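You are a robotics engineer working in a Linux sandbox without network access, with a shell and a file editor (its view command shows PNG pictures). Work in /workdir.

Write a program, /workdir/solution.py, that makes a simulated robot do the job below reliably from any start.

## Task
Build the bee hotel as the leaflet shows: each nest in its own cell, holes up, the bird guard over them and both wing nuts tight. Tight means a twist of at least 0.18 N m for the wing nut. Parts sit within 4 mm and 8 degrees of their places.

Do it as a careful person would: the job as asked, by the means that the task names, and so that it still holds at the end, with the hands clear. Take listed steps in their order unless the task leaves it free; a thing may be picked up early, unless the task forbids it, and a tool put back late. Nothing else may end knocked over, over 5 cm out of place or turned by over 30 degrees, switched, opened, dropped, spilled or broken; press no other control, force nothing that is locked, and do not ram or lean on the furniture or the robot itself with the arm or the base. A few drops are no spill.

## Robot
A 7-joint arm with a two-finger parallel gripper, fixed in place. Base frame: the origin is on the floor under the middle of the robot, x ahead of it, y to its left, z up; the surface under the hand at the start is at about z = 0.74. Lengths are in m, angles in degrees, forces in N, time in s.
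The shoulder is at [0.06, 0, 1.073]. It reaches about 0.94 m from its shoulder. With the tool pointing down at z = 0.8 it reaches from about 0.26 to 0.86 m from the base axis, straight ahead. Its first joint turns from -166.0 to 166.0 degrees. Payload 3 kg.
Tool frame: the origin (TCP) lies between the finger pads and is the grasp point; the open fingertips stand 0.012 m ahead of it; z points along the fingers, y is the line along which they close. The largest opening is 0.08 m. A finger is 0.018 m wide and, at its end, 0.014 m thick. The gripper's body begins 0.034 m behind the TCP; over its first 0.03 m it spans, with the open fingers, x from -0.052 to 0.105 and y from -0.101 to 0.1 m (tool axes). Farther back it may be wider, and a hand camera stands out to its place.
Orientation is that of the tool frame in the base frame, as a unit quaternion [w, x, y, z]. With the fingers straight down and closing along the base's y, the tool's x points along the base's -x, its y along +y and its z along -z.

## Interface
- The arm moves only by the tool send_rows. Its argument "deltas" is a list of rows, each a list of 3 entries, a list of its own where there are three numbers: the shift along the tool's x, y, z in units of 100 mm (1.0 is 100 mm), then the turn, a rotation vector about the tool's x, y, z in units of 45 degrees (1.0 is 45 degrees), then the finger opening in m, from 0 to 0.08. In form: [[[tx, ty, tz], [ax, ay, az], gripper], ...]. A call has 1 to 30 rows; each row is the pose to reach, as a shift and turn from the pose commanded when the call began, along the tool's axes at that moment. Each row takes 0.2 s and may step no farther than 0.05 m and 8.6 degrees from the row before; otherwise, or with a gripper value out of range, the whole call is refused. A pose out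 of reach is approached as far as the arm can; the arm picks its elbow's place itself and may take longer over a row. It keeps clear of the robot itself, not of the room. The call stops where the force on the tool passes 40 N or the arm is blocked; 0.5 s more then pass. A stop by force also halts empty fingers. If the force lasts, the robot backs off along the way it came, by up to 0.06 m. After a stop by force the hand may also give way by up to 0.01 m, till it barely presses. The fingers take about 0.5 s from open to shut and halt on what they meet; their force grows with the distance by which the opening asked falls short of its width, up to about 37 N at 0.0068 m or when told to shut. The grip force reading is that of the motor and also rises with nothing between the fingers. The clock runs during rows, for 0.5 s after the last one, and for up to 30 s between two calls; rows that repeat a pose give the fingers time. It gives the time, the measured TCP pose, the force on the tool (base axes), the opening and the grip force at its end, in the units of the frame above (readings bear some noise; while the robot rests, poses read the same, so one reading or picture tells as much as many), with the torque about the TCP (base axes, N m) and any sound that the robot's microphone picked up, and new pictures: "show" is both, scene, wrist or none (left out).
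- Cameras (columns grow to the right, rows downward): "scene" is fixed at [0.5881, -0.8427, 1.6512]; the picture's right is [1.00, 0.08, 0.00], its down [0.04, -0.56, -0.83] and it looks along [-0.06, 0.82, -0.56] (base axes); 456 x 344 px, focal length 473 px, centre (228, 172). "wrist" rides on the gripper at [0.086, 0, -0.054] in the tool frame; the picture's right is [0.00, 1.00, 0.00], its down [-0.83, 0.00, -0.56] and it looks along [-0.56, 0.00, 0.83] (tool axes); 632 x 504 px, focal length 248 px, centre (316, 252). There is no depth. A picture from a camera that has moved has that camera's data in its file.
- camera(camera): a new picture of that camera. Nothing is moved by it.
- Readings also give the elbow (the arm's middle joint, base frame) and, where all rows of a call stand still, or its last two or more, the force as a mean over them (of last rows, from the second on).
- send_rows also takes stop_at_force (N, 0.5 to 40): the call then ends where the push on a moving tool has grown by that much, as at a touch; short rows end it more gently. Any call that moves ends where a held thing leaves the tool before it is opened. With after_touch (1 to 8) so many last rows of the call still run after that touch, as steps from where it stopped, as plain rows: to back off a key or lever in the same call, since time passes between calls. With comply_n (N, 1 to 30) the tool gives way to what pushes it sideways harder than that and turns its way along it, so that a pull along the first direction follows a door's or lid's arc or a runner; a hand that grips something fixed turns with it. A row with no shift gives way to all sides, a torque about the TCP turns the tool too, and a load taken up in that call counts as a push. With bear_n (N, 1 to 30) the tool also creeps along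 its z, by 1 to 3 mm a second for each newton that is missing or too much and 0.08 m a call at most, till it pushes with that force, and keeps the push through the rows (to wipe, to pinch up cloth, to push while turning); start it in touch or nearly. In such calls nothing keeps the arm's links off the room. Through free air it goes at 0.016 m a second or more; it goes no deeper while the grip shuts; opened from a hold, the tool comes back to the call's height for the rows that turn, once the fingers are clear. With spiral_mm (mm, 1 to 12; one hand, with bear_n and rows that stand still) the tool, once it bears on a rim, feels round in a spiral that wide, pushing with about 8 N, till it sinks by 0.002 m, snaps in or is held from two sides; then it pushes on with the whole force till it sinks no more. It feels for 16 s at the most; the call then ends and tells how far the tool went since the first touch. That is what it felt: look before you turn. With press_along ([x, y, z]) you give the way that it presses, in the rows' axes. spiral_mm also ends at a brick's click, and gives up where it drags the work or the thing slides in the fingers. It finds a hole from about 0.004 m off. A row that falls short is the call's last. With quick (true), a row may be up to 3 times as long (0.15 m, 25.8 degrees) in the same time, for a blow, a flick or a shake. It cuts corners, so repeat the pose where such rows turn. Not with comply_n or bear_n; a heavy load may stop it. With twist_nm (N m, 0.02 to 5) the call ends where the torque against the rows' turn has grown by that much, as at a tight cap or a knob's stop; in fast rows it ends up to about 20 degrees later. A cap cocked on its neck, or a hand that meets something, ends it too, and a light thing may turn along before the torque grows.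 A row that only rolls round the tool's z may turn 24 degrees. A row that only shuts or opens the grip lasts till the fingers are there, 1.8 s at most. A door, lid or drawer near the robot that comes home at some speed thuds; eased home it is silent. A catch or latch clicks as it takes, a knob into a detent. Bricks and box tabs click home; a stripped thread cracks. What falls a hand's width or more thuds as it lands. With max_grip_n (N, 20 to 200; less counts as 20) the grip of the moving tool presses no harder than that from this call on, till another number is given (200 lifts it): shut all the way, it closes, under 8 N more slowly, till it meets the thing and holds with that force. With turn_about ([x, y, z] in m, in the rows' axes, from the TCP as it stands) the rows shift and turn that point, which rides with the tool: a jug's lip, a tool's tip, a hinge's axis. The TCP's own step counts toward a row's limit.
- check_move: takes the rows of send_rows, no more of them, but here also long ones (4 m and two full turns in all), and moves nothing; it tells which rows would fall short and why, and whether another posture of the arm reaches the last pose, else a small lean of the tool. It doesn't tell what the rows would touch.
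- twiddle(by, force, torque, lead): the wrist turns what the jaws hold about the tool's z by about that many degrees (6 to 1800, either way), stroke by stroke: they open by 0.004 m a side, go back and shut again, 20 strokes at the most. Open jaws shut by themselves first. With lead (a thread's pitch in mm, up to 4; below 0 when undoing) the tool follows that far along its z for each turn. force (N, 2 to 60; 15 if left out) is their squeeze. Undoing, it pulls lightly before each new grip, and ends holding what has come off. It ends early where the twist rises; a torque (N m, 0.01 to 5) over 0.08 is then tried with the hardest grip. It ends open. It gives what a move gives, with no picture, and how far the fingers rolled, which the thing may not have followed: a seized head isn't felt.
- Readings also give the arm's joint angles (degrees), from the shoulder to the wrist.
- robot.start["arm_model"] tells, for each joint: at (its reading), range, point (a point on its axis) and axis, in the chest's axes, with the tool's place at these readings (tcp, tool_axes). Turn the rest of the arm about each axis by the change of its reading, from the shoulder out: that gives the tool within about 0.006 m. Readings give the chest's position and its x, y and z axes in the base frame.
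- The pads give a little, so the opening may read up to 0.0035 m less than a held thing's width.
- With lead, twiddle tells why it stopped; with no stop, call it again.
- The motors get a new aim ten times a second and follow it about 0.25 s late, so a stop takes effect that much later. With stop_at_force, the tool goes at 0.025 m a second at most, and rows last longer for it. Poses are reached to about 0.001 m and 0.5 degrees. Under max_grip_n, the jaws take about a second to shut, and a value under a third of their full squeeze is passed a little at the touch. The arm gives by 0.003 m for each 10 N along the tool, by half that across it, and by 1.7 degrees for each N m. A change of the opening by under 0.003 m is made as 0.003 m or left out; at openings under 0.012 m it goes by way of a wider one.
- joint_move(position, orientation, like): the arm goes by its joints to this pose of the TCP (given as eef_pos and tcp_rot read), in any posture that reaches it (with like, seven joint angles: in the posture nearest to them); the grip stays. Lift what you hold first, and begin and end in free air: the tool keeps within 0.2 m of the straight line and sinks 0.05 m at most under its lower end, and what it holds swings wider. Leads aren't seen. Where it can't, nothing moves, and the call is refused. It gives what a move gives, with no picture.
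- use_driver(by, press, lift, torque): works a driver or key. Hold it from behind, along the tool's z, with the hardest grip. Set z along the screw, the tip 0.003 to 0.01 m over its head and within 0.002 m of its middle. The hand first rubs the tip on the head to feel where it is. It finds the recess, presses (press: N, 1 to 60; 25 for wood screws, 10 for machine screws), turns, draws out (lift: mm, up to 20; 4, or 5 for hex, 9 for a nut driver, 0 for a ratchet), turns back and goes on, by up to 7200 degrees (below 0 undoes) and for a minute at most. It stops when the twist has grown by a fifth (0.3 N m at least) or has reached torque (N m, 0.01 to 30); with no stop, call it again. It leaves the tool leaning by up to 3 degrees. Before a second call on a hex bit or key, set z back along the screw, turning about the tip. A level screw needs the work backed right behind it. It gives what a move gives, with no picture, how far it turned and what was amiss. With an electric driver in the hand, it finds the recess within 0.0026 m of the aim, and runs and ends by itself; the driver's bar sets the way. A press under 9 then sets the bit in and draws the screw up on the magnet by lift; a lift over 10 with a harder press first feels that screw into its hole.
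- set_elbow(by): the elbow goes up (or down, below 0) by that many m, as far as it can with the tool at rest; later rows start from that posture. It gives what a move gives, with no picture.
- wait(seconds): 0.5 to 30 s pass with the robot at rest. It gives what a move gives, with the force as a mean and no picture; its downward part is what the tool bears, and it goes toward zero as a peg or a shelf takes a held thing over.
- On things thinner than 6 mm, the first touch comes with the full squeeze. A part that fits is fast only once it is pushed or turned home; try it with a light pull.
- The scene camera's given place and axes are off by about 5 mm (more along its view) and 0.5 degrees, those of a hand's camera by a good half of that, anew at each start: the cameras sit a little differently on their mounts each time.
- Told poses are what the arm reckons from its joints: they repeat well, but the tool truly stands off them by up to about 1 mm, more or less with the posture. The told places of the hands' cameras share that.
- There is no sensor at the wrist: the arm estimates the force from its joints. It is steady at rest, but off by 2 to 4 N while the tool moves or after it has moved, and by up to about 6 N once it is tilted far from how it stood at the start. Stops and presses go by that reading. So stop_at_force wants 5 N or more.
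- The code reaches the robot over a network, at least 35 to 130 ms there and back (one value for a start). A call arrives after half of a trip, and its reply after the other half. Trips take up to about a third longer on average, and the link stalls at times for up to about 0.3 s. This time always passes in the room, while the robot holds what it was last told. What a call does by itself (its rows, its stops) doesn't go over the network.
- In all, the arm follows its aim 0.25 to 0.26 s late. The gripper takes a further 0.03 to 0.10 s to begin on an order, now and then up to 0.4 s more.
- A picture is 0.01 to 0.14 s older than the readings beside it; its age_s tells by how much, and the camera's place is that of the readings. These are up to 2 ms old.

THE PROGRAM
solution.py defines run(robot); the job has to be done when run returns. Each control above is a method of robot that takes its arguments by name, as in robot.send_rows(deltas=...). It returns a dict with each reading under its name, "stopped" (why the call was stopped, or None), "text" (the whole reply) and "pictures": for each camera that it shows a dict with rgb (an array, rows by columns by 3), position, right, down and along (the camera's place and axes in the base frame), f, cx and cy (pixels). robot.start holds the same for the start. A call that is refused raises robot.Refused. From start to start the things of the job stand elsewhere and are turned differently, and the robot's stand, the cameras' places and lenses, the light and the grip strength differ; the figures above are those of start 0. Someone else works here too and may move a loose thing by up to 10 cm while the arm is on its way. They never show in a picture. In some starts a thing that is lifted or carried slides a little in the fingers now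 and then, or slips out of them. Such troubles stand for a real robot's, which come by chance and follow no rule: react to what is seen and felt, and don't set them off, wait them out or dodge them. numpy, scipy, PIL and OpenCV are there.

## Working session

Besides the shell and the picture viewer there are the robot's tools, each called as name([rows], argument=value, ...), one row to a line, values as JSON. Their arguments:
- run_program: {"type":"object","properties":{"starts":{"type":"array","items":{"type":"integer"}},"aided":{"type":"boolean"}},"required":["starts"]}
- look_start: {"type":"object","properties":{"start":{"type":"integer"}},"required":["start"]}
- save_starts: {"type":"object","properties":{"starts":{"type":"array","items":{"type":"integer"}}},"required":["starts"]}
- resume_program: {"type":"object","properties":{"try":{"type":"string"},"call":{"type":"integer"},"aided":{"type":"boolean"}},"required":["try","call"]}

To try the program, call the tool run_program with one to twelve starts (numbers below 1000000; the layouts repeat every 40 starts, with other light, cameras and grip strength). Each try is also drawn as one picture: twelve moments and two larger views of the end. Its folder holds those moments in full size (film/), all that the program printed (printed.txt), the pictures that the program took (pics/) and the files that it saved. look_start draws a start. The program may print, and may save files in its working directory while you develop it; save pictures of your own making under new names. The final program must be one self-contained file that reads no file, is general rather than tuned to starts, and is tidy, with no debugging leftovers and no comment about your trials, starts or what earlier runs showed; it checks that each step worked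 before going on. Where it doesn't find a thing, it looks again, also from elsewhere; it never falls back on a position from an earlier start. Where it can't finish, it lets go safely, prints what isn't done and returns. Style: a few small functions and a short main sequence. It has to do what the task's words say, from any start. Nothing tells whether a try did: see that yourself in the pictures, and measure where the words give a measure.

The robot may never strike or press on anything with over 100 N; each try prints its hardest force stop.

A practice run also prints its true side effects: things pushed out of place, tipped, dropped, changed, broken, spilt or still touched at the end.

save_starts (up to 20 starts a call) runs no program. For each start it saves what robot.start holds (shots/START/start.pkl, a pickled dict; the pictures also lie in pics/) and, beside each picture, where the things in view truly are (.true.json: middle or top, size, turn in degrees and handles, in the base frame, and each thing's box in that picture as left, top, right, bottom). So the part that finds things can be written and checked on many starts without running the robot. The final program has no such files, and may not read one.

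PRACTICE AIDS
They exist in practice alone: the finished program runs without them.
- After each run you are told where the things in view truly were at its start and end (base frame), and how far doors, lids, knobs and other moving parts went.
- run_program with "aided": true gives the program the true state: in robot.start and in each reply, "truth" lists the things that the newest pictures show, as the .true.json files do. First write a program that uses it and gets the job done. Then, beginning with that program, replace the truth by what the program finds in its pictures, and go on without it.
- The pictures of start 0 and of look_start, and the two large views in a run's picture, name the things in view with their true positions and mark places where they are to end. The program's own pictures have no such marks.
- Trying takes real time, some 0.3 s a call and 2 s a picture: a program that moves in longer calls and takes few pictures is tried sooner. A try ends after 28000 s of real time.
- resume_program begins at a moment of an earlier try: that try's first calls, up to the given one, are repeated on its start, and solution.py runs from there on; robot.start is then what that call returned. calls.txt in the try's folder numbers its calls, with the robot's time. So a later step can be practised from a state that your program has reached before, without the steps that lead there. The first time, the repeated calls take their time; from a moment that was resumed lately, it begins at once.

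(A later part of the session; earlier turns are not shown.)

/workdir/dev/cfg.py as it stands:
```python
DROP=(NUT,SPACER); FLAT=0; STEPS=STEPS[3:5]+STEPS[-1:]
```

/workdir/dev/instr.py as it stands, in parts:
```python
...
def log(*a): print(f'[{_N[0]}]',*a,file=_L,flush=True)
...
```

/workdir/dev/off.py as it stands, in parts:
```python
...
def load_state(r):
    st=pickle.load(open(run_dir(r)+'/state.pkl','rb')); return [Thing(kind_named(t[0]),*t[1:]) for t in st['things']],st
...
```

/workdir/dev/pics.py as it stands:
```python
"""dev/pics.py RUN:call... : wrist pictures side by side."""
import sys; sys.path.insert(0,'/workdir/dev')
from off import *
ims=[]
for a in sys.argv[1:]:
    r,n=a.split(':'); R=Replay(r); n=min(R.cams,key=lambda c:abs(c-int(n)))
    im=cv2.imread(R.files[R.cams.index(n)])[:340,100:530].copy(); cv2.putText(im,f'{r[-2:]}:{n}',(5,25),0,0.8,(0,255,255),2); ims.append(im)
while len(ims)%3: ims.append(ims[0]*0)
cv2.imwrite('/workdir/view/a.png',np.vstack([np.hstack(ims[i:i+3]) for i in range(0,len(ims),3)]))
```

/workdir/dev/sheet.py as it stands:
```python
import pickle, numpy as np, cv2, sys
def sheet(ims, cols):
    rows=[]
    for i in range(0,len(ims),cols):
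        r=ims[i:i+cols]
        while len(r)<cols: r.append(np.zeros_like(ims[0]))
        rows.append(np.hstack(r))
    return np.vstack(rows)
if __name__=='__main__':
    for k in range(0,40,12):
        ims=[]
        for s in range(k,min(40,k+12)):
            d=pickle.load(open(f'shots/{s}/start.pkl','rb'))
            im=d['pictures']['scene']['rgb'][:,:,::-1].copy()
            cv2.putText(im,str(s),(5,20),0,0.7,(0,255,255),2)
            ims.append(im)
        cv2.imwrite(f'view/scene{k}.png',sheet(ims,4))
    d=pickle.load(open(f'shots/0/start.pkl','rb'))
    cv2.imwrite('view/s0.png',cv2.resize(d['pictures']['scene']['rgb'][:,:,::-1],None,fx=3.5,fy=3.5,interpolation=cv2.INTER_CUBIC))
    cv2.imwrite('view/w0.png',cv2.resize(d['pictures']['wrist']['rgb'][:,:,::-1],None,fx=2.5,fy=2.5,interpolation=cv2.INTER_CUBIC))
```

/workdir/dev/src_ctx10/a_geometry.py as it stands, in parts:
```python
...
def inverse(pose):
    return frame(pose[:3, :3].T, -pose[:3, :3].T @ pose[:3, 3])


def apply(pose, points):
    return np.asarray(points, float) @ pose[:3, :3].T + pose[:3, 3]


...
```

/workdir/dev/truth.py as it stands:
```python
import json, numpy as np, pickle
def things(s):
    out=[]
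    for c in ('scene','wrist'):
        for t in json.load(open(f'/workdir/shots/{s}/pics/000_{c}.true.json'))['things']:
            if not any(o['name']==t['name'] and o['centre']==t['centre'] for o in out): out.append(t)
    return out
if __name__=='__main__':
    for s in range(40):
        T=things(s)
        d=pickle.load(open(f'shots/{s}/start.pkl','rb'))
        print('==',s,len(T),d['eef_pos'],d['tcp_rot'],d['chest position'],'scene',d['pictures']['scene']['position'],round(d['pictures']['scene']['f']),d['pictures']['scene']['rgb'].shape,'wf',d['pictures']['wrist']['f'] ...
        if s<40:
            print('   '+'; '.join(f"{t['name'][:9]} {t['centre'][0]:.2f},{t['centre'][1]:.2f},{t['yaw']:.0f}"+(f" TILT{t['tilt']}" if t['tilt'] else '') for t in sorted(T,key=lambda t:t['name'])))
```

run_program(starts=[1,5,12,23], aided=true)

```text
start 1: the program ran to its end; ended at 585 s after 295 calls; force stops 0; side effects: none; picture: runs/050_start1/film.png
truly, at the start (base frame, m): bee hotel case middle [0.39, 0.511, 0.814], turned 50.0 degrees; long divider middle [0.516, 0.315, 0.79], turned -43.0 degrees; short divider middle [0.453, 0.289, 0.79], turned -43.0 degrees; spacer middle [0.303, 0.394, 0.759], turned -159.0 degrees; short divider middle [0.414, 0.246, 0.79], turned -43.0 degrees; spacer middle [0.427, 0.272, 0.774], turned -92.0 degrees; pale nest block middle [0.13, 0.566, 0.785], turned -43.0 degrees; reed bundle middle [0.148, 0.775, 0.785], turned -78.0 degrees; red nest block middle [0.058, 0.838, 0.785], turned 170.0 degrees; grey nest block middle [0.209, 0.628, 0.785], turned 119.0 degrees; brown nest block middle [0.316, 0.848, 0.785], turned 1.0 degrees; reed bundle middle [0.096, 0.691, 0.785], turned 44.0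 degrees; nest log middle [0.265, 0.352, 0.785], turned -70.0 degrees; bird guard middle [0.717, 0.414, 0.748], turned -116.0 degrees; wing nut middle [0.567, 0.183, 0.772], turned -43.0 degrees; wing nut middle [0.528, 0.14, 0.772], turned -43.0 degrees
truly, at the end (base frame, m): bee hotel case middle [0.39, 0.511, 0.814], turned 50.0 degrees; long divider middle [0.516, 0.315, 0.79], turned -43.0 degrees; short divider middle [0.453, 0.289, 0.79], turned -43.0 degrees; spacer middle [0.309, 0.421, 0.746], turned -102.0 degrees; short divider middle [0.414, 0.246, 0.79], turned -43.0 degrees; spacer middle [0.464, 0.448, 0.842], turned -50.0 degrees; pale nest block middle [0.13, 0.566, 0.785], turned -43.0 degrees; reed bundle middle [0.148, 0.775, 0.785], turned -78.0 degrees; red nest block middle [0.058, 0.838, 0.785], turned 170.0 degrees; grey nest block middle [0.209, 0.628, 0.785], turned 119.0 degrees; brown nest block middle [0.316, 0.848, 0.785], turned 1.0 degrees; reed bundle middle [0.096, 0.691, 0.785], turned 44.0 degrees; nest log middle [0.697, 0.045, 0.785], turned -131.0 degrees; bird guard middle [0.717, 0.414, 0.748], turned -116.0 degrees; wing nut middle [0.567, 0.183, 0.772], turned -43.0 degrees; wing nut middle [0.528, 0.14, 0.772], turned -43.0 degrees
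Not finished: the hand can't get at the spacer. Not built in: long divider, short divider, short divider, bird guard, nest log, pale nest block, red nest block, grey nest block, brown nest block, reed bundle, reed bundle, wing nut, wing nut, spacer.

start 5: the program ran to its end; ended at 780 s after 313 calls; force stops 0; side effects: none; picture: runs/050_start5/film.png
truly, at the start (base frame, m): bee hotel case middle [0.455, 0.539, 0.814], turned -46.0 degrees; long divider middle [0.571, 0.267, 0.79], turned -48.0 degrees; short divider middle [0.506, 0.246, 0.79], turned -48.0 degrees; spacer middle [0.705, 0.433, 0.759], turned 120.0 degrees; short divider middle [0.463, 0.208, 0.79], turned -48.0 degrees; spacer middle [0.59, 0.454, 0.759], turned 72.0 degrees; pale nest block middle [0.37, 0.704, 0.785], turned -140.0 degrees; reed bundle middle [0.078, 0.773, 0.785], turned -53.0 degrees; red nest block middle [0.341, 0.353, 0.785], turned 85.0 degrees; grey nest block middle [0.013, 0.694, 0.785], turned -28.0 degrees; brown nest block middle [0.231, 0.716, 0.785], turned 52.0 degrees; reed bundle middle [0.189, 0.633, 0.785], turned -17.0 degrees; nest log middle [0.254, 0.518, 0.785], turned -57.0 degrees; bird guard middle [0.67, 0.35, 0.748], turned -48.0 degrees; wing nut middle [0.611, 0.13, 0.772], turned -48.0 degrees; wing nut middle [0.567, 0.092, 0.772], turned -48.0 degrees
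truly, at the end (base frame, m): bee hotel case middle [0.455, 0.539, 0.814], turned -46.0 degrees; long divider middle [0.571, 0.267, 0.79], turned -48.0 degrees; short divider middle [0.506, 0.246, 0.79], turned -48.0 degrees; short divider middle [0.463, 0.208, 0.79], turned -48.0 degrees; spacer middle [0.534, 0.473, 0.759], turned 76.0 degrees; pale nest block middle [0.37, 0.704, 0.785], turned -140.0 degrees; reed bundle middle [0.078, 0.773, 0.785], turned -53.0 degrees; red nest block middle [0.341, 0.353, 0.785], turned 85.0 degrees; grey nest block middle [0.013, 0.694, 0.785], turned -28.0 degrees; brown nest block middle [0.231, 0.716, 0.785], turned 52.0 degrees; reed bundle middle [0.189, 0.633, 0.785], turned -17.0 degrees; nest log middle [0.254, 0.518, 0.785], turned -57.0 degrees; bird guard middle [0.67, 0.35, 0.748], turned -48.0 degrees; wing nut middle [0.611, 0.13, 0.772], turned -48.0 degrees; wing nut middle [0.567, 0.092, 0.772], turned -48.0 degrees
Not finished: the hand can't get at the spacer. Not built in: long divider, short divider, short divider, bird guard, nest log, pale nest block, red nest block, grey nest block, brown nest block, reed bundle, reed bundle, wing nut, wing nut, spacer, spacer.

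start 12: the program ran to its end; ended at 785 s after 401 calls; force stops 0; side effects: none; picture: runs/050_start12/film.png
truly, at the start (base frame, m): bee hotel case middle [0.307, 0.317, 0.814], turned 46.0 degrees; long divider middle [0.555, 0.142, 0.79], turned -51.0 degrees; short divider middle [0.489, 0.125, 0.79], turned -51.0 degrees; spacer middle [0.524, 0.368, 0.75], turned -31.0 degrees; short divider middle [0.444, 0.089, 0.79], turned -51.0 degrees; spacer middle [0.469, 0.21, 0.759], turned -48.0 degrees; pale nest block middle [0.231, 0.631, 0.785], turned -11.0 degrees; reed bundle middle [0.014, 0.673, 0.785], turned 163.0 degrees; red nest block middle [0.128, 0.498, 0.785], turned 98.0 degrees; grey nest block middle [0.372, 0.616, 0.785], turned -118.0 degrees; brown nest block middle [0.204, 0.455, 0.785], turned 56.0 degrees; reed bundle middle [0.381, 0.46, 0.785], turned -136.0 degrees; nest log middle [0.273, 0.526, 0.785], turned 19.0 degrees; bird guard middle [0.601, 0.336, 0.748], turned -42.0 degrees; wing nut middle [0.587, 0.003, 0.772], turned -51.0 degrees; wing nut middle [0.541, -0.033, 0.772], turned -51.0 degrees
truly, at the end (base frame, m): bee hotel case middle [0.307, 0.316, 0.814], turned 46.0 degrees; long divider middle [0.555, 0.142, 0.79], turned -51.0 degrees; short divider middle [0.489, 0.125, 0.79], turned -51.0 degrees; spacer middle [0.401, 0.326, 0.759], turned -113.0 degrees; short divider middle [0.444, 0.089, 0.79], turned -51.0 degrees; spacer middle [0.377, 0.249, 0.842], turned 56.0 degrees; pale nest block middle [0.231, 0.631, 0.785], turned -11.0 degrees; reed bundle middle [0.014, 0.673, 0.785], turned 163.0 degrees; red nest block middle [0.128, 0.498, 0.785], turned 98.0 degrees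; grey nest block middle [0.372, 0.616, 0.785], turned -118.0 degrees; brown nest block middle [0.204, 0.455, 0.785], turned 56.0 degrees; reed bundle middle [0.381, 0.46, 0.785], turned -136.0 degrees; nest log middle [0.273, 0.526, 0.785], turned 19.0 degrees; bird guard middle [0.654, 0.253, 0.748], turned -45.0 degrees; wing nut middle [0.587, 0.003, 0.772], turned -51.0 degrees; wing nut middle [0.541, -0.033, 0.772], turned -51.0 degrees
Not finished: the fingers missed the spacer. Not built in: long divider, short divider, short divider, bird guard, nest log, pale nest block, red nest block, grey nest block, brown nest block, reed bundle, reed bundle, wing nut, wing nut, spacer.

start 23: the program ran to its end; ended at 1908 s after 1056 calls; force stops 0; side effects: none; picture: runs/050_start23/film.png
truly, at the start (base frame, m): bee hotel case middle [0.423, 0.58, 0.814], turned 35.0 degrees; long divider middle [0.573, 0.351, 0.79], turned -46.0 degrees; short divider middle [0.509, 0.329, 0.79], turned -46.0 degrees; spacer middle [0.61, 0.49, 0.75], turned 36.0 degrees; short divider middle [0.467, 0.288, 0.79], turned -46.0 degrees; spacer middle [0.521, 0.358, 0.774], turned -42.0 degrees; pale nest block middle [0.355, 0.361, 0.785], turned -91.0 degrees; reed bundle middle [0.041, 0.697, 0.785], turned -6.0 degrees; red nest block middle [0.237, 0.781, 0.785], turned -174.0 degrees; grey nest block middle [0.039, 0.807, 0.785], turned -36.0 degrees; brown nest block middle [0.108, 0.753, 0.785], turned -67.0 degrees; reed bundle middle [0.177, 0.632, 0.785], turned 175.0 degrees; nest log middle [0.267, 0.457, 0.785], turned 1.0 degrees; bird guard middle [0.651, 0.447, 0.748], turned -50.0 degrees; wing nut middle [0.617, 0.216,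 0.772], turned -46.0 degrees; wing nut middle [0.576, 0.176, 0.772], turned -46.0 degrees
truly, at the end (base frame, m): bee hotel case middle [0.428, 0.577, 0.814], turned 32.0 degrees; long divider middle [0.714, 0.139, 0.775], turned -168.0 degrees; spacer middle [0.479, 0.496, 0.842], turned -91.0 degrees; short divider middle [0.47, 0.293, 0.79], turned -46.0 degrees; spacer middle [0.414, 0.599, 0.842], turned -147.0 degrees; pale nest block middle [0.355, 0.361, 0.785], turned -91.0 degrees; reed bundle middle [0.041, 0.697, 0.785], turned -6.0 degrees; red nest block middle [0.237, 0.781, 0.785], turned -174.0 degrees; grey nest block middle [0.039, 0.807, 0.785], turned -36.0 degrees; brown nest block middle [0.108, 0.753, 0.785], turned -67.0 degrees; reed bundle middle [0.177, 0.632, 0.785], turned 175.0 degrees; nest log middle [0.248, 0.58, 0.785], turned -108.0 degrees; bird guard middle [0.448, 0.547, 0.869], turned 32.0 degrees; wing nut middle [0.308, 0.507, 0.751], turned -52.0 degrees; wing nut middle [0.479, 0.495, 0.888], turned 7.0 degrees; leaflet middle [0.585, 0.812, 0.873], turned -44.0 degrees
Not finished: the wing nut is not where it was. Not built in: long divider, short divider, short divider, nest log, pale nest block, red nest block, grey nest block, brown nest block, reed bundle, reed bundle, wing nut.
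```

```bash
cd /workdir; for s in 1 5 12; do echo "## $s"; grep -v "   fit\|pose off\|TRUE held\|grip \|feel True" runs/050_start$s/log.txt | awk '/DEV DROP/{f=1} f' | cut -c1-190 | uniq -f1 | head -42; done
```

```text
## 1
[55] === DEV DROP spacer 8 25
[55]  TROUBLE in line_up : dev drop
[55]  TROUBLE in build_in : dev drop
[61]    TRUE off spacer [ -53.52   -0.75 -144.94] at [0.309, 0.421, 0.746] tilt 90
[65]   find spacer (array([309., 421., 747.]), np.float64(-0.0)) [(0.19, 0.5, 0.62), (0.19, 0.5, 0.62), (0.19, 0.5, 0.62)]
[65]   reviewed [364.33 421.27 905.82] lost [] (10.1s)
[65] === recovered (10.1s)
[65]  plan spacer NONE 
[65]  plan_drag spacer at [309.46 421.16 746.75] up -0.00 NONE 
[65] === dragged spacer False to [309.46 421.16 746.75] 
[65]  plan spacer NONE 
[65]  plan spacer NONE (2.2s)
[65] === set_aside spacer False fallen True (2.3s)
[65]  plan spacer NONE 
[65]  plan spacer NONE (2.3s)
[65]  plan spacer NONE 
[65]  plan spacer NONE (2.4s)
[65]  plan spacer NONE 
[65]  plan spacer NONE (2.4s)
[65]  plan spacer NONE 
[65]  plan spacer NONE (2.4s)
[65]  plan_drag spacer at [309.46 421.16 746.75] up -0.00 NONE 
[65] === dragged spacer False to [309.46 421.16 746.75] 
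[65]  plan spacer NONE 
[65]  plan spacer [457.82  36.53 788.67  -0.     0.    11.47] g [ 0.  0. 34.] w 13 goal [490.  72. 740.] up 1.0 (8.2s)
[75]   CALL send_rows {} | eef_pos: [0.2108, 0.4655, 0.8704] ; ft_force: [0.4, 0.7, 0.5] ; opening: 0.0223 ; j: [58.9, 10.6, 12.7, 139.8, -4.9, 29.6, -71.3] ; heard: thud
[75] === DEV DROP spacer 16 20
[75]  TROUBLE in line_up : dev drop
[75]  TROUBLE in set_aside : dev drop
[75]  TROUBLE in build_in : dev drop
[80]    TRUE off spacer [ -0.42  -1.02 -95.7 ] at [0.211, 0.465, 0.759] tilt 0
[84]   find spacer (array([211., 465., 759.]), np.float64(1.0)) [(0.41, 0.57, 0.85), (0.28, 0.39, 0.85), (0.09, 0.26, 0.59)]
[84]   reviewed [211.42 466.02 869.7 ] lost [] 
[84] === recovered 
[84]  plan spacer NONE 
[84]  plan spacer [489.37  72.02 773.63   0.     0.    77.98] g [ 0.  0. 34.] w 13 goal [604.13  48.05 822.5 ] up 1.0 
[98]   lined up rise 1 [602.94  48.   925.65   0.    -0.    46.88] in case [  0.  -61.   82.5   0.    0.   45. ] 
[102] === build_in spacer True t=226.6 
[102]  plan spacer NONE 
[102]  plan spacer NONE (2.1s)
[102] === set_aside spacer False fallen True (2.2s)
[102]  plan spacer NONE 
## 5
[35] === DEV DROP spacer 7 19
[35]  TROUBLE in line_up : dev drop
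[35]  TROUBLE in build_in : dev drop
[40]    TRUE off spacer [  48.8    -0.04 -137.62] at [0.534, 0.473, 0.759] tilt 0
[44]   find spacer None [(0.21, 0.5, 0.64), (0.21, 0.5, 0.64), (0.17, 0.5, 0.59)]
[44]   reviewed [484.79 472.35 911.6 ] lost ['spacer'] (10.9s)
[44] === recovered (10.9s)
[47]    TRUE off spacer [  48.8    -0.04 -137.62] at [0.534, 0.473, 0.759] tilt 0
[51]   find spacer (array([625., 584., 761.]), np.float64(-0.2)) [(0.25, 0.5, 0.71), (0.25, 0.5, 0.71), (0.23, 0.5, 0.68)]
[51]   reviewed [485.2  473.04 896.62] lost [] (11.2s)
[51]  plan spacer NONE 
[51]  plan spacer [776.49  33.97 772.98   0.    -0.    41.03] g [ 0.  0. 34.] w 13 goal [573.18  55.47 822.5 ] up 1.0 
[53]    TRUE off spacer [ -90.61 -110.51   -2.41] at [0.534, 0.473, 0.759] tilt 0
[62] === DEV DROP spacer 9 15
[62]  TROUBLE in line_up : dev drop
[62]  TROUBLE in build_in : dev drop
[67]    TRUE off spacer [ -90.61 -110.51   -2.41] at [0.534, 0.473, 0.759] tilt 0
[67]    TRUE off spacer [  75.42   13.12 -147.72] at [0.49, 0.489, 0.772] tilt 0
[69]    TRUE off spacer [ -90.61 -110.51   -2.41] at [0.534, 0.473, 0.759] tilt 0
[69]    TRUE off spacer [  75.42   13.12 -147.72] at [0.49, 0.489, 0.772] tilt 0
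[71]    TRUE off spacer [ -90.61 -110.51   -2.41] at [0.534, 0.473, 0.759] tilt 0
[71]    TRUE off spacer [  75.42   13.12 -147.72] at [0.49, 0.489, 0.772] tilt 0
[71]   find spacer (array([490., 489., 773.]), np.float64(1.0)) [(0.31, 0.59, 0.72), (0.17, 0.29, 0.76), (0.17, 0.28, 0.79)]
[71]   reviewed [414.58 475.88 934.72] lost [] 
[71] === recovered 
[71]  plan spacer NONE 
[71]  plan_drag spacer at [624.61 583.51 761.41] up -0.22 NONE 
[71] === dragged spacer False to [624.61 583.51 761.41] 
[71]  plan spacer NONE 
[71] === set_aside spacer False fallen True 
[71]  plan spacer NONE 
[71]  plan_drag spacer at [624.61 583.51 761.41] up -0.22 NONE 
[71] === dragged spacer False to [624.61 583.51 761.41] 
[71]  plan_drag spacer at [489.8  489.31 772.6 ] up 1.00 NONE 
[71] === dragged spacer False to [489.8  489.31 772.6 ] 
[71]  plan spacer NONE 
[71]  plan spacer NONE (9.6s)
[71] === set_aside spacer False fallen False (9.9s)
[71]  plan spacer NONE 
[71]  plan spacer NONE (8.7s)
[71]  plan spacer NONE 
[71]  plan spacer NONE (8.1s)
## 12
[35] === DEV DROP spacer 3 10
[35]  TROUBLE in line_up : dev drop
[35]  TROUBLE in build_in : dev drop
[40]    TRUE off spacer [  33.89  -13.35 -137.97] at [0.434, 0.229, 0.759] tilt 0
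[44]   find spacer (array([435., 229., 759.]), np.float64(1.0)) [(0.4, 0.64, 0.79), (0.27, 0.45, 0.79), (0.11, 0.34, 0.57)]
[44]   reviewed [400.15 242.02 911.96] lost [] 
[44] === recovered 
[44]  plan spacer [438.98  31.44 774.39   0.     0.   -76.44] g [ 0.  0. 34.] w 13 goal [403.54  38.19 822.5 ] up 1.0 
[58]   lined up rise 1 [403.46  38.19 926.4    0.     0.    37.67] in case [ -0.  -61.   82.5  -0.   -0.   30. ] 
[62] === build_in spacer True t=130.2 
[62]  plan spacer [601.46  38.62 761.39  -6.32  29.33 192.16] g [11.39  0.   29.  ] w 13 goal [405.67  55.56 822.5 ] up 1.0 
[73]   CALL send_rows {} | eef_pos: [0.3338, 0.3615, 0.9312] ; ft_force: [1.5, 2.8, -1.2] ; opening: 0.0 ; j: [75.4, 21.9, -11.8, 114.0, -22.6, 90.5, -60.5] ; heard: thud ; stopped in row 22
[73]  TROUBLE in line_up : a part slipped out of the fingers
[73]  TROUBLE in build_in : a part slipped out of the fingers
[79]    TRUE off spacer [  43.56 -102.07  -78.21] at [0.377, 0.249, 0.842] tilt 0
[83]   find spacer None [(0.17, 0.5, 0.59), (0.17, 0.5, 0.59), (0.05, 0.13, 0.6)]
[83]   reviewed [333.8 361.5 931.2] lost ['spacer'] (10.3s)
[83] === recovered (10.3s)
[86]    TRUE off spacer [  43.56 -102.07  -78.21] at [0.377, 0.249, 0.842] tilt 0
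[90]   find spacer None [(0.15, 0.5, 0.54), (0.14, 0.5, 0.54), (0.06, 0.29, 0.46)]
[90]   reviewed [333.44 351.07 920.21] lost ['spacer'] (10.2s)
[92]    TRUE off spacer [  43.56 -102.07  -78.21] at [0.377, 0.249, 0.842] tilt 0
[106]   find spacer None []
[109]    TRUE off spacer [ 69.28 -67.27  28.5 ] at [0.377, 0.249, 0.842] tilt 0
[113]   find spacer None [(0.18, 0.5, 0.61), (0.18, 0.5, 0.6), (0.18, 0.5, 0.6)]
[113]   reviewed [307.72 316.27 813.5 ] lost ['spacer'] (10.5s)
[120]    TRUE off spacer [  43.56 -102.07  -78.21] at [0.377, 0.249, 0.842] tilt 0
[125]   CALL send_rows {} | eef_pos: [0.2407, 0.4819, 1.047] ; ft_force: [0.2, 0.8, 0.9] ; opening: 0.0799 ; j: [163.7, -32.0, -89.7, 117.6, -16.4, 73.0, 66.9] ; out of reach, approached as 
[125]  TROUBLE in build_in : the arm did not arrive (out of reach)
[128]   unwound [68.7, -10.1, 0.6, 122.7, 0.2, 67.3, -45.2] 
[130]    TRUE off spacer [  43.56 -102.07  -78.21] at [0.377, 0.249, 0.842] tilt 0
[134]   find spacer None [(0.04, 0.13, 0.55), (0.03, 0.15, 0.43), (0.03, 0.14, 0.46)]
[134]   reviewed [ 240.7  481.9 1047. ] lost ['spacer'] (10.0s)
[134] === recovered (10.0s)
[137]    TRUE off spacer [  43.56 -102.07  -78.21] at [0.377, 0.249, 0.842] tilt 0
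[141]   find spacer None [(0.2, 0.5, 0.63), (0.2, 0.5, 0.63), (0.19, 0.5, 0.62)]
[141]   reviewed [333.44 351.07 920.21] lost ['spacer'] (10.4s)
[143]    TRUE off spacer [  43.56 -102.07  -78.21] at [0.377, 0.249, 0.842] tilt 0
[157]   find spacer None [(0.05, 0.19, 0.52)]
[160]    TRUE off spacer [ 69.22 -67.24  28.5 ] at [0.377, 0.249, 0.842] tilt 0
[164]   find spacer None [(0.2, 0.5, 0.63), (0.2, 0.5, 0.63), (0.19, 0.5, 0.62)]
[164]   reviewed [307.78 316.24 813.5 ] lost ['spacer'] (11.5s)
```

```bash
cd /workdir && python dev/pics.py 050_start5:40 050_start5:42 050_start5:44 050_start12:79 050_start12:81 050_start12:83 050_start1:61 050_start1:63 050_start1:65; python - <<'EOF'
exec(open('/workdir/dev/off.py').read())
for r,p in (('050_start5',(534,473,759)),('050_start12',(401,326,759)),('050_start1',(309,421,746))):
    things,st=load_state(r); print(r,apply(inverse(things[0].pose),p))
EOF
grep -v "   fit\|pose off\|TRUE held\|grip \|feel True" runs/050_start12/log.txt | tail -22 | cut -c1-170
```

```text
050_start5 [103.61  46.26  19.  ]
050_start12 [ 71.73 -24.85  19.  ]
050_start1 [-120.64   39.6     6.  ]
[357]    TRUE off spacer [-199.02   44.77  -37.15] at [0.401, 0.326, 0.759] tilt 90
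[359]   reviewed [600.14 281.52 839.16] lost [] 
[359] === recovered 
[359]  plan spacer NONE 
[359]  plan spacer [610.65  27.49 804.98  -0.1    4.62 108.68] g [ 0.21 -8.81 19.68] w 38 goal [670.27 -10.38 746.5 ] up 0.0 
[364]  TROUBLE in set_aside : the spacer is not where it was
[364]  TROUBLE in build_in : the spacer is not where it was
[369]    TRUE off spacer [-199.86   43.49  -37.15] at [0.401, 0.326, 0.759] tilt 90
[371]    TRUE off spacer [-199.86   43.49  -37.15] at [0.401, 0.326, 0.759] tilt 90
[373]   reviewed [600.78 282.61 838.53] lost [] 
[373] === recovered 
[373]  plan spacer NONE 
[373]  plan spacer [610.9   27.51 804.98  -0.07   4.62 -71.7 ] g [-0.21 -8.81 18.32] w 38 goal [670.27 -10.38 746.5 ] up 0.0 
[382]  TROUBLE in set_aside : the fingers missed the spacer
[382]  TROUBLE in build_in : the fingers missed the spacer
[388]    TRUE off spacer [-205.89   42.65  -37.15] at [0.401, 0.326, 0.759] tilt 90
[390]   reviewed [606.89 283.35 804.98] lost [] 
[390] === recovered 
[390]  plan spacer NONE 
[390]  plan spacer [612.18  27.42 804.98   0.12   4.62 -74.02] g [-0.21 -8.81 18.32] w 38 goal [670.27 -10.38 746.5 ] up 0.0 
[399]  TROUBLE in set_aside : the fingers missed the spacer
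[399]  TROUBLE in build_in : the fingers missed the spacer
```

View /workdir/view/a.png

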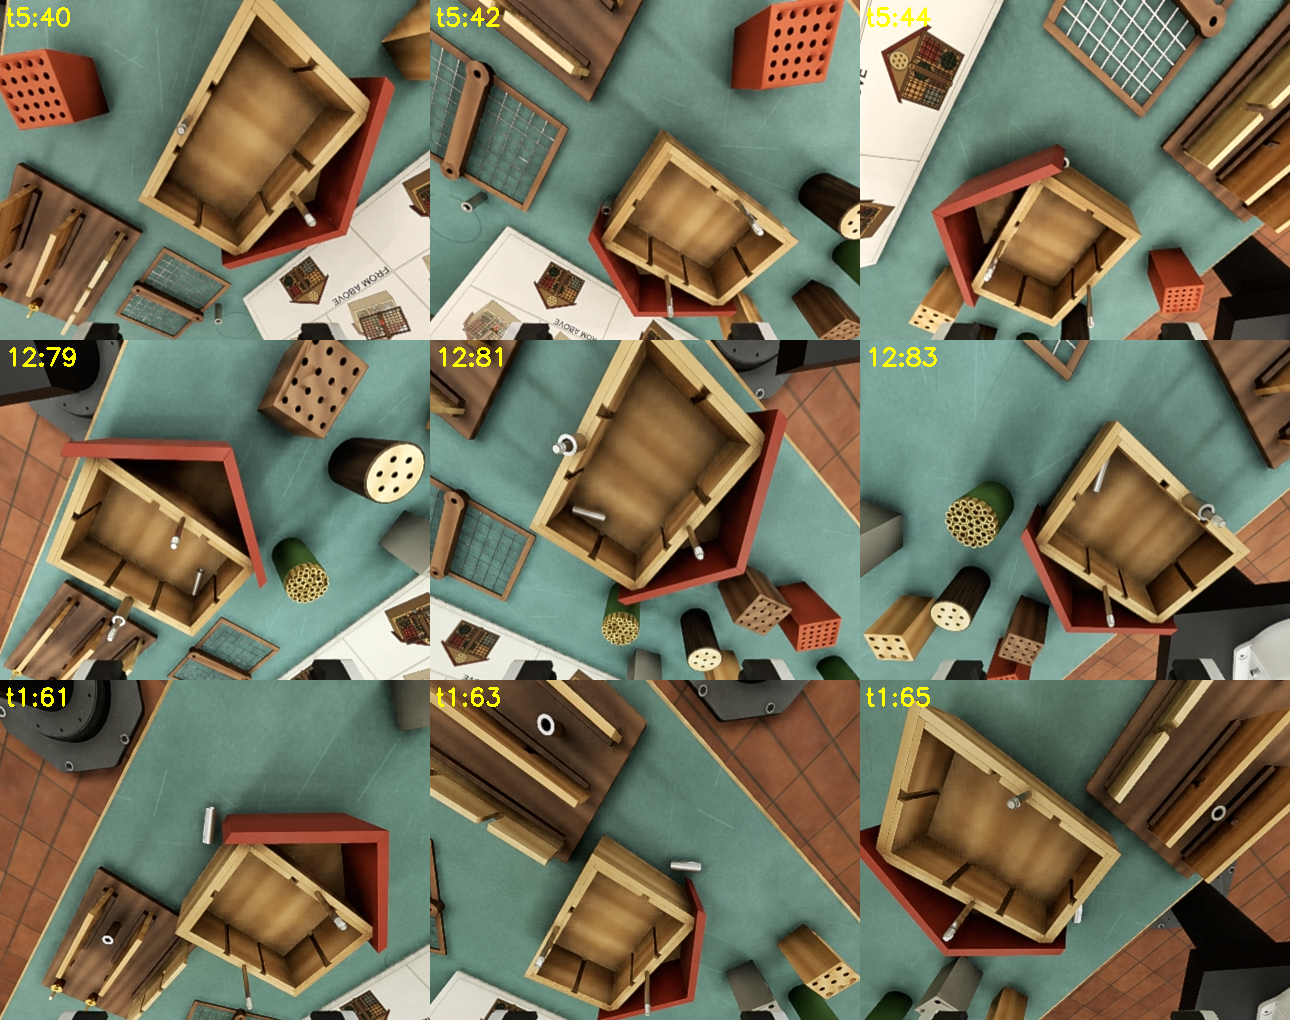

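```bash
cd /workdir && python - <<'EOF'
import glob,re,collections,os
C=collections.Counter(); seen=set(); n=0
for d in sorted(glob.glob('runs/0[2-4]*')):
    if not os.path.exists(d+'/log.txt'): continue
    L=open(d+'/log.txt').read().split('\n'); s=int(d.split('start')[-1])
    if any('DEV DROP' in l for l in L) or not any('build_in long' in l or 'plan long' in l for l in L): continue
    if s in seen: continue
    seen.add(s); kind=None; out=[]
    for l in L:
        m=re.match(r'\[\d+\]  plan (.*?) \[',l)
        if m: kind=m.group(1)
        if 'TROUBLE in build_in : a part slipped' in l: C[kind]+=1; out.append(kind.split()[0]+l.split()[0])
    if out: print(os.path.basename(d),out,open(d+'/printed.txt').read().strip()[-60:][:24])
print(len(seen),C)
EOF
grep -v "   fit\|pose off\|TRUE held\|grip \|feel True" runs/050_start23/log.txt | awk '/DEV DROP/{f=1} f' | grep -v "TRUE off\|NONE\|dev drop\|recovered" | cut -c1-150 | uniq -f1 | head -70
```

```text
023_start7 ['short[52]'] done
023_start8 ['reed[140]'] <run_path>.Trouble: the 
026_start14 ['short[71]', 'nest[143]'] The bee hotel is built a
026_start9 ['spacer[88]'] block, reed bundle, reed
028_start24 ['reed[143]', 'reed[160]'] The bee hotel is built a
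028_start26 ['red[194]', 'red[212]'] The bee hotel is built a
030_start32 ['brown[194]'] The bee hotel is built a
030_start34 ['long[34]', 'grey[230]'] The bee hotel is built a
030_start36 ['reed[142]'] The bee hotel is built a
030_start38 ['short[51]'] eed bundle, reed bundle,
033_start47 ['reed[235]', 'bird[318]'] The bee hotel is built a
036_start50 ['nest[122]', 'pale[252]'] st block, brown nest blo
036_start51 ['nest[126]', 'wing[324]', 'wing[435]']  -225)]
The bee hotel is
036_start54 ['red[238]'] The bee hotel is built a
043_start58 ['short[106]', 'spacer[179]', 'spacer[216]', 'red[409]'] The bee hotel is built a
044_start68 ['brown[199]', 'brown[264]'] The bee hotel is built a
044_start69 ['short[50]', 'pale[290]', 'grey[412]', 'grey[438]', 'grey[502]', 'wing[774]'] The bee hotel is built a
044_start71 ['short[50]', 'short[85]', 'brown[255]'] The bee hotel is built a
047_start73 ['short[49]', 'red[195]', 'red[221]'] The bee hotel is built a
047_start74 ['reed[139]'] The bee hotel is built a
047_start77 ['short[51]'] RuntimeError: dev: gave 
048_start81 ['red[201]'] st block, brown nest blo
048_start82 ['reed[166]', 'pale[202]'] The bee hotel is built a
048_start84 ['spacer[87]'] block, reed bundle, reed
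67 Counter({'short divider': 9, 'reed bundle': 7, 'red nest block': 7, 'spacer': 4, 'brown nest block': 4, 'grey nest block': 4, 'nest log': 3, 'pale nest block': 3, 'wing nut': 3, 'long divider': 1, 'bird guard': 1})
[130] === DEV DROP spacer 3 21
[140]   find spacer None [(0.21, 0.5, 0.64), (0.2, 0.5, 0.63), (0.19, 0.5, 0.62)]
[140]   reviewed [513.84 390.87 917.91] lost ['spacer'] (10.3s)
[147]   find spacer None [(0.21, 0.5, 0.64), (0.21, 0.5, 0.64), (0.2, 0.5, 0.63)]
[147]   reviewed [513.11 391.17 901.43] lost ['spacer'] (10.4s)
[163]   find spacer (array([531., 332., 761.]), np.float64(0.0)) [(0.1, 0.39, 0.51), (0.05, 0.2, 0.5), (0.05, 0.15, 0.56)]
[163] === dragged spacer False to [531.05 332.3  761.5 ] (2.2s)
[163]  plan spacer [581.42  35.14 768.5   -0.     0.   184.66] g [-5. -7. 19.] w 38 goal [679.7   10.61 746.5 ] up 0.0 (7.3s)
[166]  TROUBLE in set_aside : the spacer is not where it was
[166]  TROUBLE in build_in : the spacer is not where it was
[175]   find spacer (array([532., 333., 761.]), np.float64(0.0)) [(0.21, 0.5, 0.65), (0.21, 0.5, 0.65), (0.21, 0.5, 0.65)]
[175]   reviewed [521.7  325.27 889.56] lost [] (10.9s)
[175]  plan spacer [582.55  35.18 768.5   -0.     0.   184.25] g [-5. -7. 19.] w 38 goal [679.7   10.61 746.5 ] up 0.0 (8.2s)
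[180]  TROUBLE in set_aside : the spacer is not where it was
[180]  TROUBLE in build_in : the spacer is not where it was
[189]   find spacer (array([532., 333., 762.]), np.float64(-0.0)) [(0.2, 0.5, 0.64), (0.2, 0.5, 0.63), (0.2, 0.5, 0.63)]
[189]   reviewed [534.75 336.2  807.85] lost [] (10.7s)
[189]  plan spacer [582.75  35.14 772.58  -2.79 -14.74 181.27] g [-7.5  -9.34 19.  ] w 38 goal [679.7   10.61 746.5 ] up 0.0 (8.2s)
[205]   lined up rise 1 [668.31  11.92 764.53 -15.62  25.57  30.84] in case [ -13.35 -511.42    6.5   -89.39   18.42   28.74] 
[208] === set_aside spacer True fallen True (9.1s)
[208] === build_in spacer False t=464.6 (9.2s)
[208]  plan spacer [665.06  12.75 756.4  -39.26 -21.99 119.25] g [-9.9 -0.  29. ] w 13 goal [693.87  59.87 822.5 ] up 1.0 
[215]   CALL send_rows {'stop_at_force': 8.0} | eef_pos: [0.7147, 0.146, 0.7693] ; ft_force: [-0.4, -1.7, 0.7] ; opening: 0.0247 ; j: [60.7, 61.1, -46
[215]   feel False left [ 5.6   0.24 12.9 ] 
[215]  TROUBLE in build_in : the fingers met something at the spacer
[224]   reviewed [714.7 146.  769.3] lost [] 
[224]  plan spacer [665.72  12.72 756.4  -39.68 -21.23 118.15] g [-9.9  0.  29. ] w 13 goal [693.87  59.87 822.5 ] up 1.0 
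[230]   CALL send_rows {} | eef_pos: [0.7114, 0.1479, 0.7929] ; ft_force: [-0.3, -3.0, 2.3] ; opening: 0.0247 ; j: [68.7, 64.4, -53.0, 109.0, 4.9, 17.
[230]  TROUBLE in build_in : the arm did not arrive (stopped in row 2: the arm was blocked (forearm on something outside); the commanded pose is now t
[239]   reviewed [711.4 147.9 792.9] lost [] 
[239]  plan spacer [666.16  12.72 756.45 -26.62 -13.84 117.48] g [-9.95 -0.   29.  ] w 13 goal [693.87  59.87 822.5 ] up 1.0 
[254]   lined up rise 33 [695.59  58.98 919.99  59.22   6.52  96.17] in case [  0.   61.   82.5   0.    0.  120. ] 
[258] === build_in spacer True t=554.2 
[258]  plan bird guard [765.9   37.23 758.    -0.     0.     3.21] g [-0. 25. 18.] w 18 goal [671.21  55.16 860.5 ] up 1.0 
[273]   lined up rise 1 [680.01  57.11 912.15   0.    -0.    68.18] in case [ -0.    0.  120.5   0.    0.    0. ] 
[277] === build_in bird guard True t=586.4 
[277]  plan wing nut [544.51  18.8  775.32  -0.     0.   115.16] g [ 0.   0.  15.5] w 17 goal [652.93  50.07 882.  ] up 1.0 
[288]   CALL send_rows {} | eef_pos: [0.4931, 0.4762, 0.9211] ; ft_force: [-1.3, -1.5, 0.8] ; opening: 0.0258 ; j: [96.7, 42.5, -57.4, 103.1, 41.7, 58
[288] === DEV DROP wing nut 12 18
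[297]   find wing nut (array([554., 484., 751.]), np.float64(1.0)) [(0.3, 0.38, 0.89), (0.21, 0.38, 0.74), (0.2, 0.38, 0.72)]
[297]   reviewed [494.14 476.52 919.96] lost [] 
[297]  plan wing nut [597.51  21.16 775.15  -0.     0.   112.69] g [ 0.   0.  15.5] w 17 goal [652.67  50.08 882.  ] up 1.0 
[308]   CALL send_rows {} | eef_pos: [0.4765, 0.5, 0.9249] ; ft_force: [-0.3, -0.9, 1.1] ; opening: 0.0258 ; j: [100.1, 45.6, -60.1, 100.7, 44.9, 61.2
[308] === DEV DROP wing nut 14 18
[317]   find wing nut (array([508., 462., 751.]), np.float64(1.0)) [(0.29, 0.41, 0.84), (0.22, 0.41, 0.73), (0.18, 0.41, 0.65)]
[317]   reviewed [478.79 500.59 924.5 ] lost [] (2.0s)
[317] === dragged wing nut False to [554.36 483.88 749.96] 
[317]  plan wing nut [691.76  44.39 756.76  14.64  -5.18  60.51] g [ 0.   0.  17.8] w 17 goal [670.  12. 740.] up 1.0 
[332]   lined up rise 27 [670.29  11.98 784.72   1.03 -10.43   1.58] in case [ -15.93 -492.44    0.      0.     -0.    -23.33] 
[335] === set_aside wing nut True fallen False 
[335] === build_in wing nut False t=683.0 
[341]   find wing nut (array([695., 118., 748.]), np.float64(-0.0)) [(0.34, 0.5, 0.83), (0.34, 0.5, 0.83), (0.34, 0.5, 0.83)]
[341]   reviewed [715.36 139.3  751.  ] lost [] (14.2s)
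[341] === set_aside wing nut False fallen True (6.9s)
[341]  plan wing nut [642.17  10.36 758.45  13.06 -13.44  31.56] g [-2.98  9.62 14.71] w 39 goal [670.02   3.53 744.3 ] up 0.9 
[341]  plan short divider [686.36   4.   803.    -0.     0.     0.17] g [16.  0. 63.] w 6 goal [580.   8. 740.] up 1.0 
[356]   lined up rise 1 [580.26   9.59 809.52   0.    -0.    88.35] in case [-115.89 -493.39   -0.     -0.     -0.     62.67] 
[359] === set_aside short divider True fallen False 
[359] === build_in wing nut False t=747.0 (27.0s)
[359] === set_aside wing nut False fallen True (2.8s)
[359]  plan wing nut [642.17  10.36 758.45  13.06 -13.44  31.56] g [-2.98  9.62 14.71] w 39 goal [670.02   3.53 744.3 ] up 0.9 
[359]  plan short divider [580.22   9.58 803.     0.    -0.    88.42] g [16.  0. 63.] w 6 goal [670.   0. 740.] up 1.0 
[374]   lined up rise 1 [686.1   -0.   809.1   -0.     0.    -0.08] in case [ -84.54 -614.55   -0.      0.     -0.    -35.33] 
[377] === set_aside short divider True fallen False 
[377] === build_in wing nut False t=779.9 (8.5s)
[377]  plan wing nut [642.17  10.36 756.3   13.5  -14.19  41.48] g [-2.34  7.56 14.77] w 39 goal [670.02  11.53 744.3 ] up 0.9 
[394]   lined up rise 1 [671.76  11.8  771.97  32.19   0.86 -90.39] in case [ -18.1  -497.49    4.3     8.4    40.7   151.89] 
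[397] === set_aside wing nut True fallen False (5.7s)
[397] === build_in wing nut False t=816.9 (5.7s)
[403]   reviewed [715.36 139.3  751.  ] lost [] 
```

```bash
cd /workdir && grep -l "forearm\|wrist on\|elbow on" runs/0[3-5]*/log.txt; cat dev/resume.py dev/nutdrill.py; awk -F'[][]' '$2>=317 && $2<=341' runs/050_start23/log.txt | cut -c1-170 | grep -v "TRUE off"| head -50; grep -v "   fit\|pose off\|TRUE held\|grip \|feel True" runs/050_start23/log.txt | awk -F'[][]' '$2>=403' | grep -v "TRUE off\|NONE\|dev drop\|recovered" | cut -c1-130 | uniq -f1 | head -50
```

```text
runs/048_start81/log.txt
runs/050_start23/log.txt

def restore(robot, run):
    st=_pk.load(open(f'/workdir/runs/{run}/state.pkl','rb')); b=Bench.__new__(Bench); a=b.arm=Arm.__new__(Arm)
    a.robot,a.mount,a.bias,a.aim=robot,st['mount'],st['bias'],OPEN; a.note(robot.start)
    kinds={v.name:v for v in globals().values() if isinstance(v,Kind)}
    b.things=[Thing(kinds[n],p,s) for n,p,s in st['things']]; b.case=b.things[0]; b.held=b.grasp=None; b.table,b.middle=st['table'],st['middle']; _B[0]=b
    return b

def _drop(b,nut,k):
    b.search(nut)
    if nut.fallen: return True
    way=picks(nut,b.besides(nut),False)[0][1:]; pick(b,nut,*way); s=b.arm
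    p=max(free_places(nut,b.besides(nut),b.table),key=lambda p:inside(b.table,spot(p))); b.travel(from_polar(*polar(p)[:2],TABLE+68,0,0,20+25*k)); s.go(s.pose@turn(x=28)@turn(y=25)); s.aim=s.gap+10
    try: s.send([s.pose]*3)
    except Trouble: pass
    log('=== DEV DROP'); recover(b); return True
def _stand(b,nut):
    b.search(nut)
    if not nut.fallen: return True
    if not make_way(b,nut): raise RuntimeError('no way')
def _run(robot):
    b=Bench(robot,KINDS); persist(b,survey); [persist(b,build_in,*st) for st in STEPS[:3]]; nut=[t for t in b.things if t.kind is NUT][0]; out=[]
    for k in range(4):
        persist(b,_drop,nut,k); t=round(np.degrees(np.arccos(min(1,nut.pose[2,2])))); n=len(nut.tries)
        persist(b,_stand,nut); print((t,len(nut.tries)-n),end=' '); nut.tries=()
[317]    pose off [ 0.76 -0.13 -0.65  0.   -0.    0.01]
[317]    fit case  0.92 [-0.08 -0.12 -0.    0.    0.    0.03] [313, 315, 317]
[317]    fit long divider  0.77 [-0.26 -0.03 -0.    0.    0.   -0.02] [313, 315, 317]
[317]    fit long divider  0.77 [-0.17  0.12 -0.71  0.24  0.09 -0.05] [313, 315, 317]
[317]    fit short divider  0.92 [-0.12  0.02  0.   -0.   -0.    0.16] [313, 315, 317]
[317]    fit nest log  0.79 [-0.12 -0.25 -0.    0.    0.   -0.  ] [313, 315, 317]
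[317]    fit pale nest block  0.84 [ 0.21 -0.16 -0.   -0.    0.    0.75] [313, 315, 317]
[317]    fit wing nut  0.92 [ 0.02 -0.25 -1.04  0.   -0.   -0.18] [313, 315, 317]
[317]    fit wing nut  0.42 [-0.16  0.93 -0.19 -0.   -0.    7.42] [313, 315, 317]
[317]    fit wing nut  0.41 [-1.05  0.26  0.02  0.    0.    7.22] [313, 315, 317]
[317]    fit wing nut  0.38 [ -0.92   0.2    0.07   0.    -0.   -10.84] [313, 315, 317]
[317]    fit wing nut  0.37 [-1.2  -0.78  0.53 -0.   -0.   -0.45] [313, 315, 317]
[317]    fit wing nut  0.39 [-0.47  0.99 -0.22 -0.   -0.    8.32] [313, 315, 317]
[317]    fit wing nut  0.42 [-0.16  0.93 -0.19 -0.   -0.    7.42] [313, 315, 317]
[317]    fit wing nut  0.37 [-0.23  1.04 -0.49  0.    0.   -2.69] [313, 315, 317]
[317]    fit wing nut  0.37 [ 1.56  0.95 -1.4  -0.    0.    6.41] [313, 315, 317]
[317]    fit wing nut  0.37 [ 1.36  0.47 -0.94  0.    0.    1.78] [313, 315, 317]
[317]    fit wing nut  0.40 [ 0.69  0.42  0.1   0.   -0.   -6.94] [313, 315, 317]
[317]   find wing nut (array([508., 462., 751.]), np.float64(1.0)) [(0.29, 0.41, 0.84), (0.22, 0.41, 0.73), (0.18, 0.41, 0.65)]
[317]   reviewed [478.79 500.59 924.5 ] lost [] (2.0s)
[317] === recovered (2.0s)
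[317]  plan wing nut NONE 
[317]  plan wing nut NONE 
[317]  plan_drag wing nut at [554.36 483.88 749.96] up 1.00 NONE 
[317] === dragged wing nut False to [554.36 483.88 749.96] 
[317]  plan wing nut NONE 
[317]  plan wing nut [691.76  44.39 756.76  14.64  -5.18  60.51] g [ 0.   0.  17.8] w 17 goal [670.  12. 740.] up 1.0 
[319]    fit wing nut  0.93 [ 0.36  0.37 -0.82  0.   -0.    0.19] [319]
[321]    fit wing nut  0.88 [ 0.41 -0.13 -0.63  0.    0.   -0.33] [321]
[321]    fit wing nut  0.89 [-0.43 -0.03  0.77  0.    0.    0.01] [321, 319]
[324]   feel True left [ 0. -0.  0.] 
[325]   grip 0 gap 15.6 f 23.1 
[328]   feel True left [0. 0. 0.] 
[329]    TRUE held wing nut err(tool) [ 0.88 -0.21 -1.41] tilt 0 believed 0.0
[329]    fit wing nut hand 0.40 [-0.38  0.07  0.24 -0.   -0.11  0.14] [329]
[329]    fit wing nut hand 0.51 [ 0.28  0.23 -0.18  0.91 -4.28  1.31] [329]
[329]    fit wing nut hand 0.52 [-1.54  0.26  1.26  1.16 -0.59  1.02] [329]
[331]    TRUE held wing nut err(tool) [ 1.36  0.27 -1.33] tilt 5 believed 0.0
[331]    fit wing nut hand 0.44 [-0.02  0.05  0.01  0.18 -0.13  0.12] [331]
[331]    fit wing nut hand 0.51 [-1.37  0.06  1.2   0.42  0.75  0.47] [331]
[331]    fit wing nut hand 0.48 [-2.74  0.08  2.38  0.23  1.46  0.28] [331]
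[332]   lined up rise 27 [670.29  11.98 784.72   1.03 -10.43   1.58] in case [ -15.93 -492.44    0.      0.     -0.    -23.33] 
[333]   feel True left [0. 0. 0.] 
[334]   grip 23.2 gap 23.2 f 0.1 
[335] === set_aside wing nut True fallen False 
[335] === build_in wing nut False t=683.0 
[341]    fit short divider  0.90 [ 0.04 -0.01 -0.   -0.    0.   -0.03] [337, 339, 341]
[341]    fit wing nut  0.33 [-6.9  -7.37  0.64 -0.    0.    2.4 ] [337, 339, 341]
[341]    fit wing nut  0.33 [ 5.59 -8.28  0.73  0.   -0.   -2.2 ] [337, 339, 341]
[341]    fit wing nut  0.18 [ 2.52 -5.5  -0.02  0.   -0.   -5.26] [337, 339, 341]
[403]   reviewed [715.36 139.3  751.  ] lost [] 
[403]  plan wing nut [668.24  11.3  754.14   0.    -0.   -20.88] g [ 0.   0.  15.5] w 17 goal [652.61  50.08 882.  ] up 1.0 
[417]   lined up rise 1 [652.33  50.06 910.02   0.    -0.   -14.52] in case [  0. -61. 142.   0.   0.   0.] 
[419]   CALL send_rows {'stop_at_force': 8.0} | eef_pos: [0.479, 0.5003, 0.897] ; ft_force: [-0.4, -0.3, 1.5] ; opening: 0.016 ; j
[419]   feel False left [0.25 0.11 4.98] 
[423] === build_in wing nut True t=857.3 
[476]   CALL send_rows {'twist_nm': 0.35} | eef_pos: [0.4801, 0.4962, 0.8928] ; ft_force: [0.6, -3.4, -0.2] ; opening: 0.0152 ; j:
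[478]   twist reading 0.23 gap 15.2 z 137.3 
[480]   twist reading 0.16 gap 26.2 z 137.3 
[484]   CALL send_rows {'twist_nm': 0.35} | eef_pos: [0.4801, 0.4954, 0.893] ; ft_force: [-1.2, -1.4, 0.8] ; opening: 0.0152 ; j: 
[486]   twist reading 0.37 gap 15.6 z 137.5 
[488]   twist reading 0.13 gap 25.8 z 137.5 
[491]   twist reading 0.64 gap 16.3 z 137.5 
[493]   twist reading 0.0 gap 26.2 z 137.5 
[495] === tighten True z=137.5 t=1005.4 
[495] === dragged wing nut False to [507.98 461.52 751.  ] 
[495] === set_aside wing nut False fallen False 
[495]  plan wing nut [643.19  45.85 756.92  14.99   0.61  92.35] g [ 0.    0.   16.92] w 39 goal [670.  12. 740.] up 1.0 
[495]  plan long divider [616.71  38.26 818.    -0.    -0.    95.73] g [43.  0. 63.] w 6 goal [670.  12. 740.] up 1.0 
[510]   lined up rise 1 [713.02  12.   808.43  -0.    -0.    -0.09] in case [ -10.25 -492.08    0.     -0.     -0.    -22.72] 
[513] === set_aside long divider True fallen False 
[513] === build_in wing nut False t=1035.2 (2.4s)
[513]  plan wing nut [643.19  45.85 756.92  14.99   0.61  92.35] g [ 0.    0.   16.92] w 39 goal [580.03  71.46 744.3 ] up 0.9 (4.
[520]   CALL send_rows {'stop_at_force': 8.0} | eef_pos: [0.5069, 0.463, 0.8436] ; ft_force: [-0.9, -1.4, 0.9] ; opening: 0.0509 ;
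[520]   feel False left [-0.42  0.7  88.56] 
[520]  TROUBLE in set_aside : the fingers met something at the wing nut
[520]  TROUBLE in build_in : the fingers met something at the wing nut
[529]   reviewed [506.9 463.  843.6] lost [] 
[529]  plan wing nut [643.09  45.87 759.91  29.58   7.58  94.1 ] g [ 0.    0.   21.61] w 39 goal [670.02  71.53 744.3 ] up 0.9 
[538]  TROUBLE in line_up : there is no clear way for the arm
[538]  TROUBLE in set_aside : there is no clear way for the arm
[538]  TROUBLE in build_in : there is no clear way for the arm
[542]   CALL send_rows {'stop_at_force': 8.0} | eef_pos: [0.239, 0.5528, 0.8722] ; ft_force: [-1.5, 0.0, 2.7] ; opening: 0.0388 ; 
[542]   feel False left [ -0.46   0.26 113.1 ] 
[543]   CALL send_rows {} | eef_pos: [0.239, 0.5528, 0.8723] ; ft_force: [-1.6, 0.2, 2.2] ; mean force: [-1.64, 0.16, 2.31] ; open
[544]   put down 
[551]   reviewed [507.04 462.66 801.12] lost ['wing nut'] 
[557]   find wing nut (array([241., 552., 751.]), np.float64(1.0)) [(0.28, 0.36, 0.88), (0.28, 0.36, 0.88), (0.16, 0.36, 0.67)]
[557]   reviewed [238.76 551.9  861.64] lost [] 
[557]  plan wing nut [580.66  71.87 757.5  -14.99  -0.65  80.49] g [ 0.   0.  17.5] w 39 goal [670.  72. 740.] up 1.0 
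[573]   lined up rise 1 [669.69  71.95 763.92  17.19   0.37 -90.67] in case [-104.21  172.54   -0.      0.     -0.   -140.24] 
[576] === set_aside wing nut True fallen False 
[576] === build_in wing nut False t=1160.4 (3.0s)
[582]   reviewed [267.04 637.21 751.  ] lost [] 
[582]  plan wing nut [669.47  72.05 757.5   14.77   2.64 -91.85] g [-0.    0.   18.83] w 39 goal [580.  72. 740.] up 1.0 
[603]   lined up rise 1 [580.13  71.67 769.24 -21.06  -0.98  89.08] in case [-173.57  114.84   -0.     -0.     -0.     39.77] 
[606] === set_aside wing nut True fallen False 
[606] === build_in wing nut False t=1210.8 (2.4s)
[613]   reviewed [239.23 551.61 751.  ] lost [] 
[613]  plan wing nut [579.68  71.44 759.08 -14.64  -3.27  80.58] g [-0.    0.   20.44] w 39 goal [670.  72. 740.] up 1.0 
```

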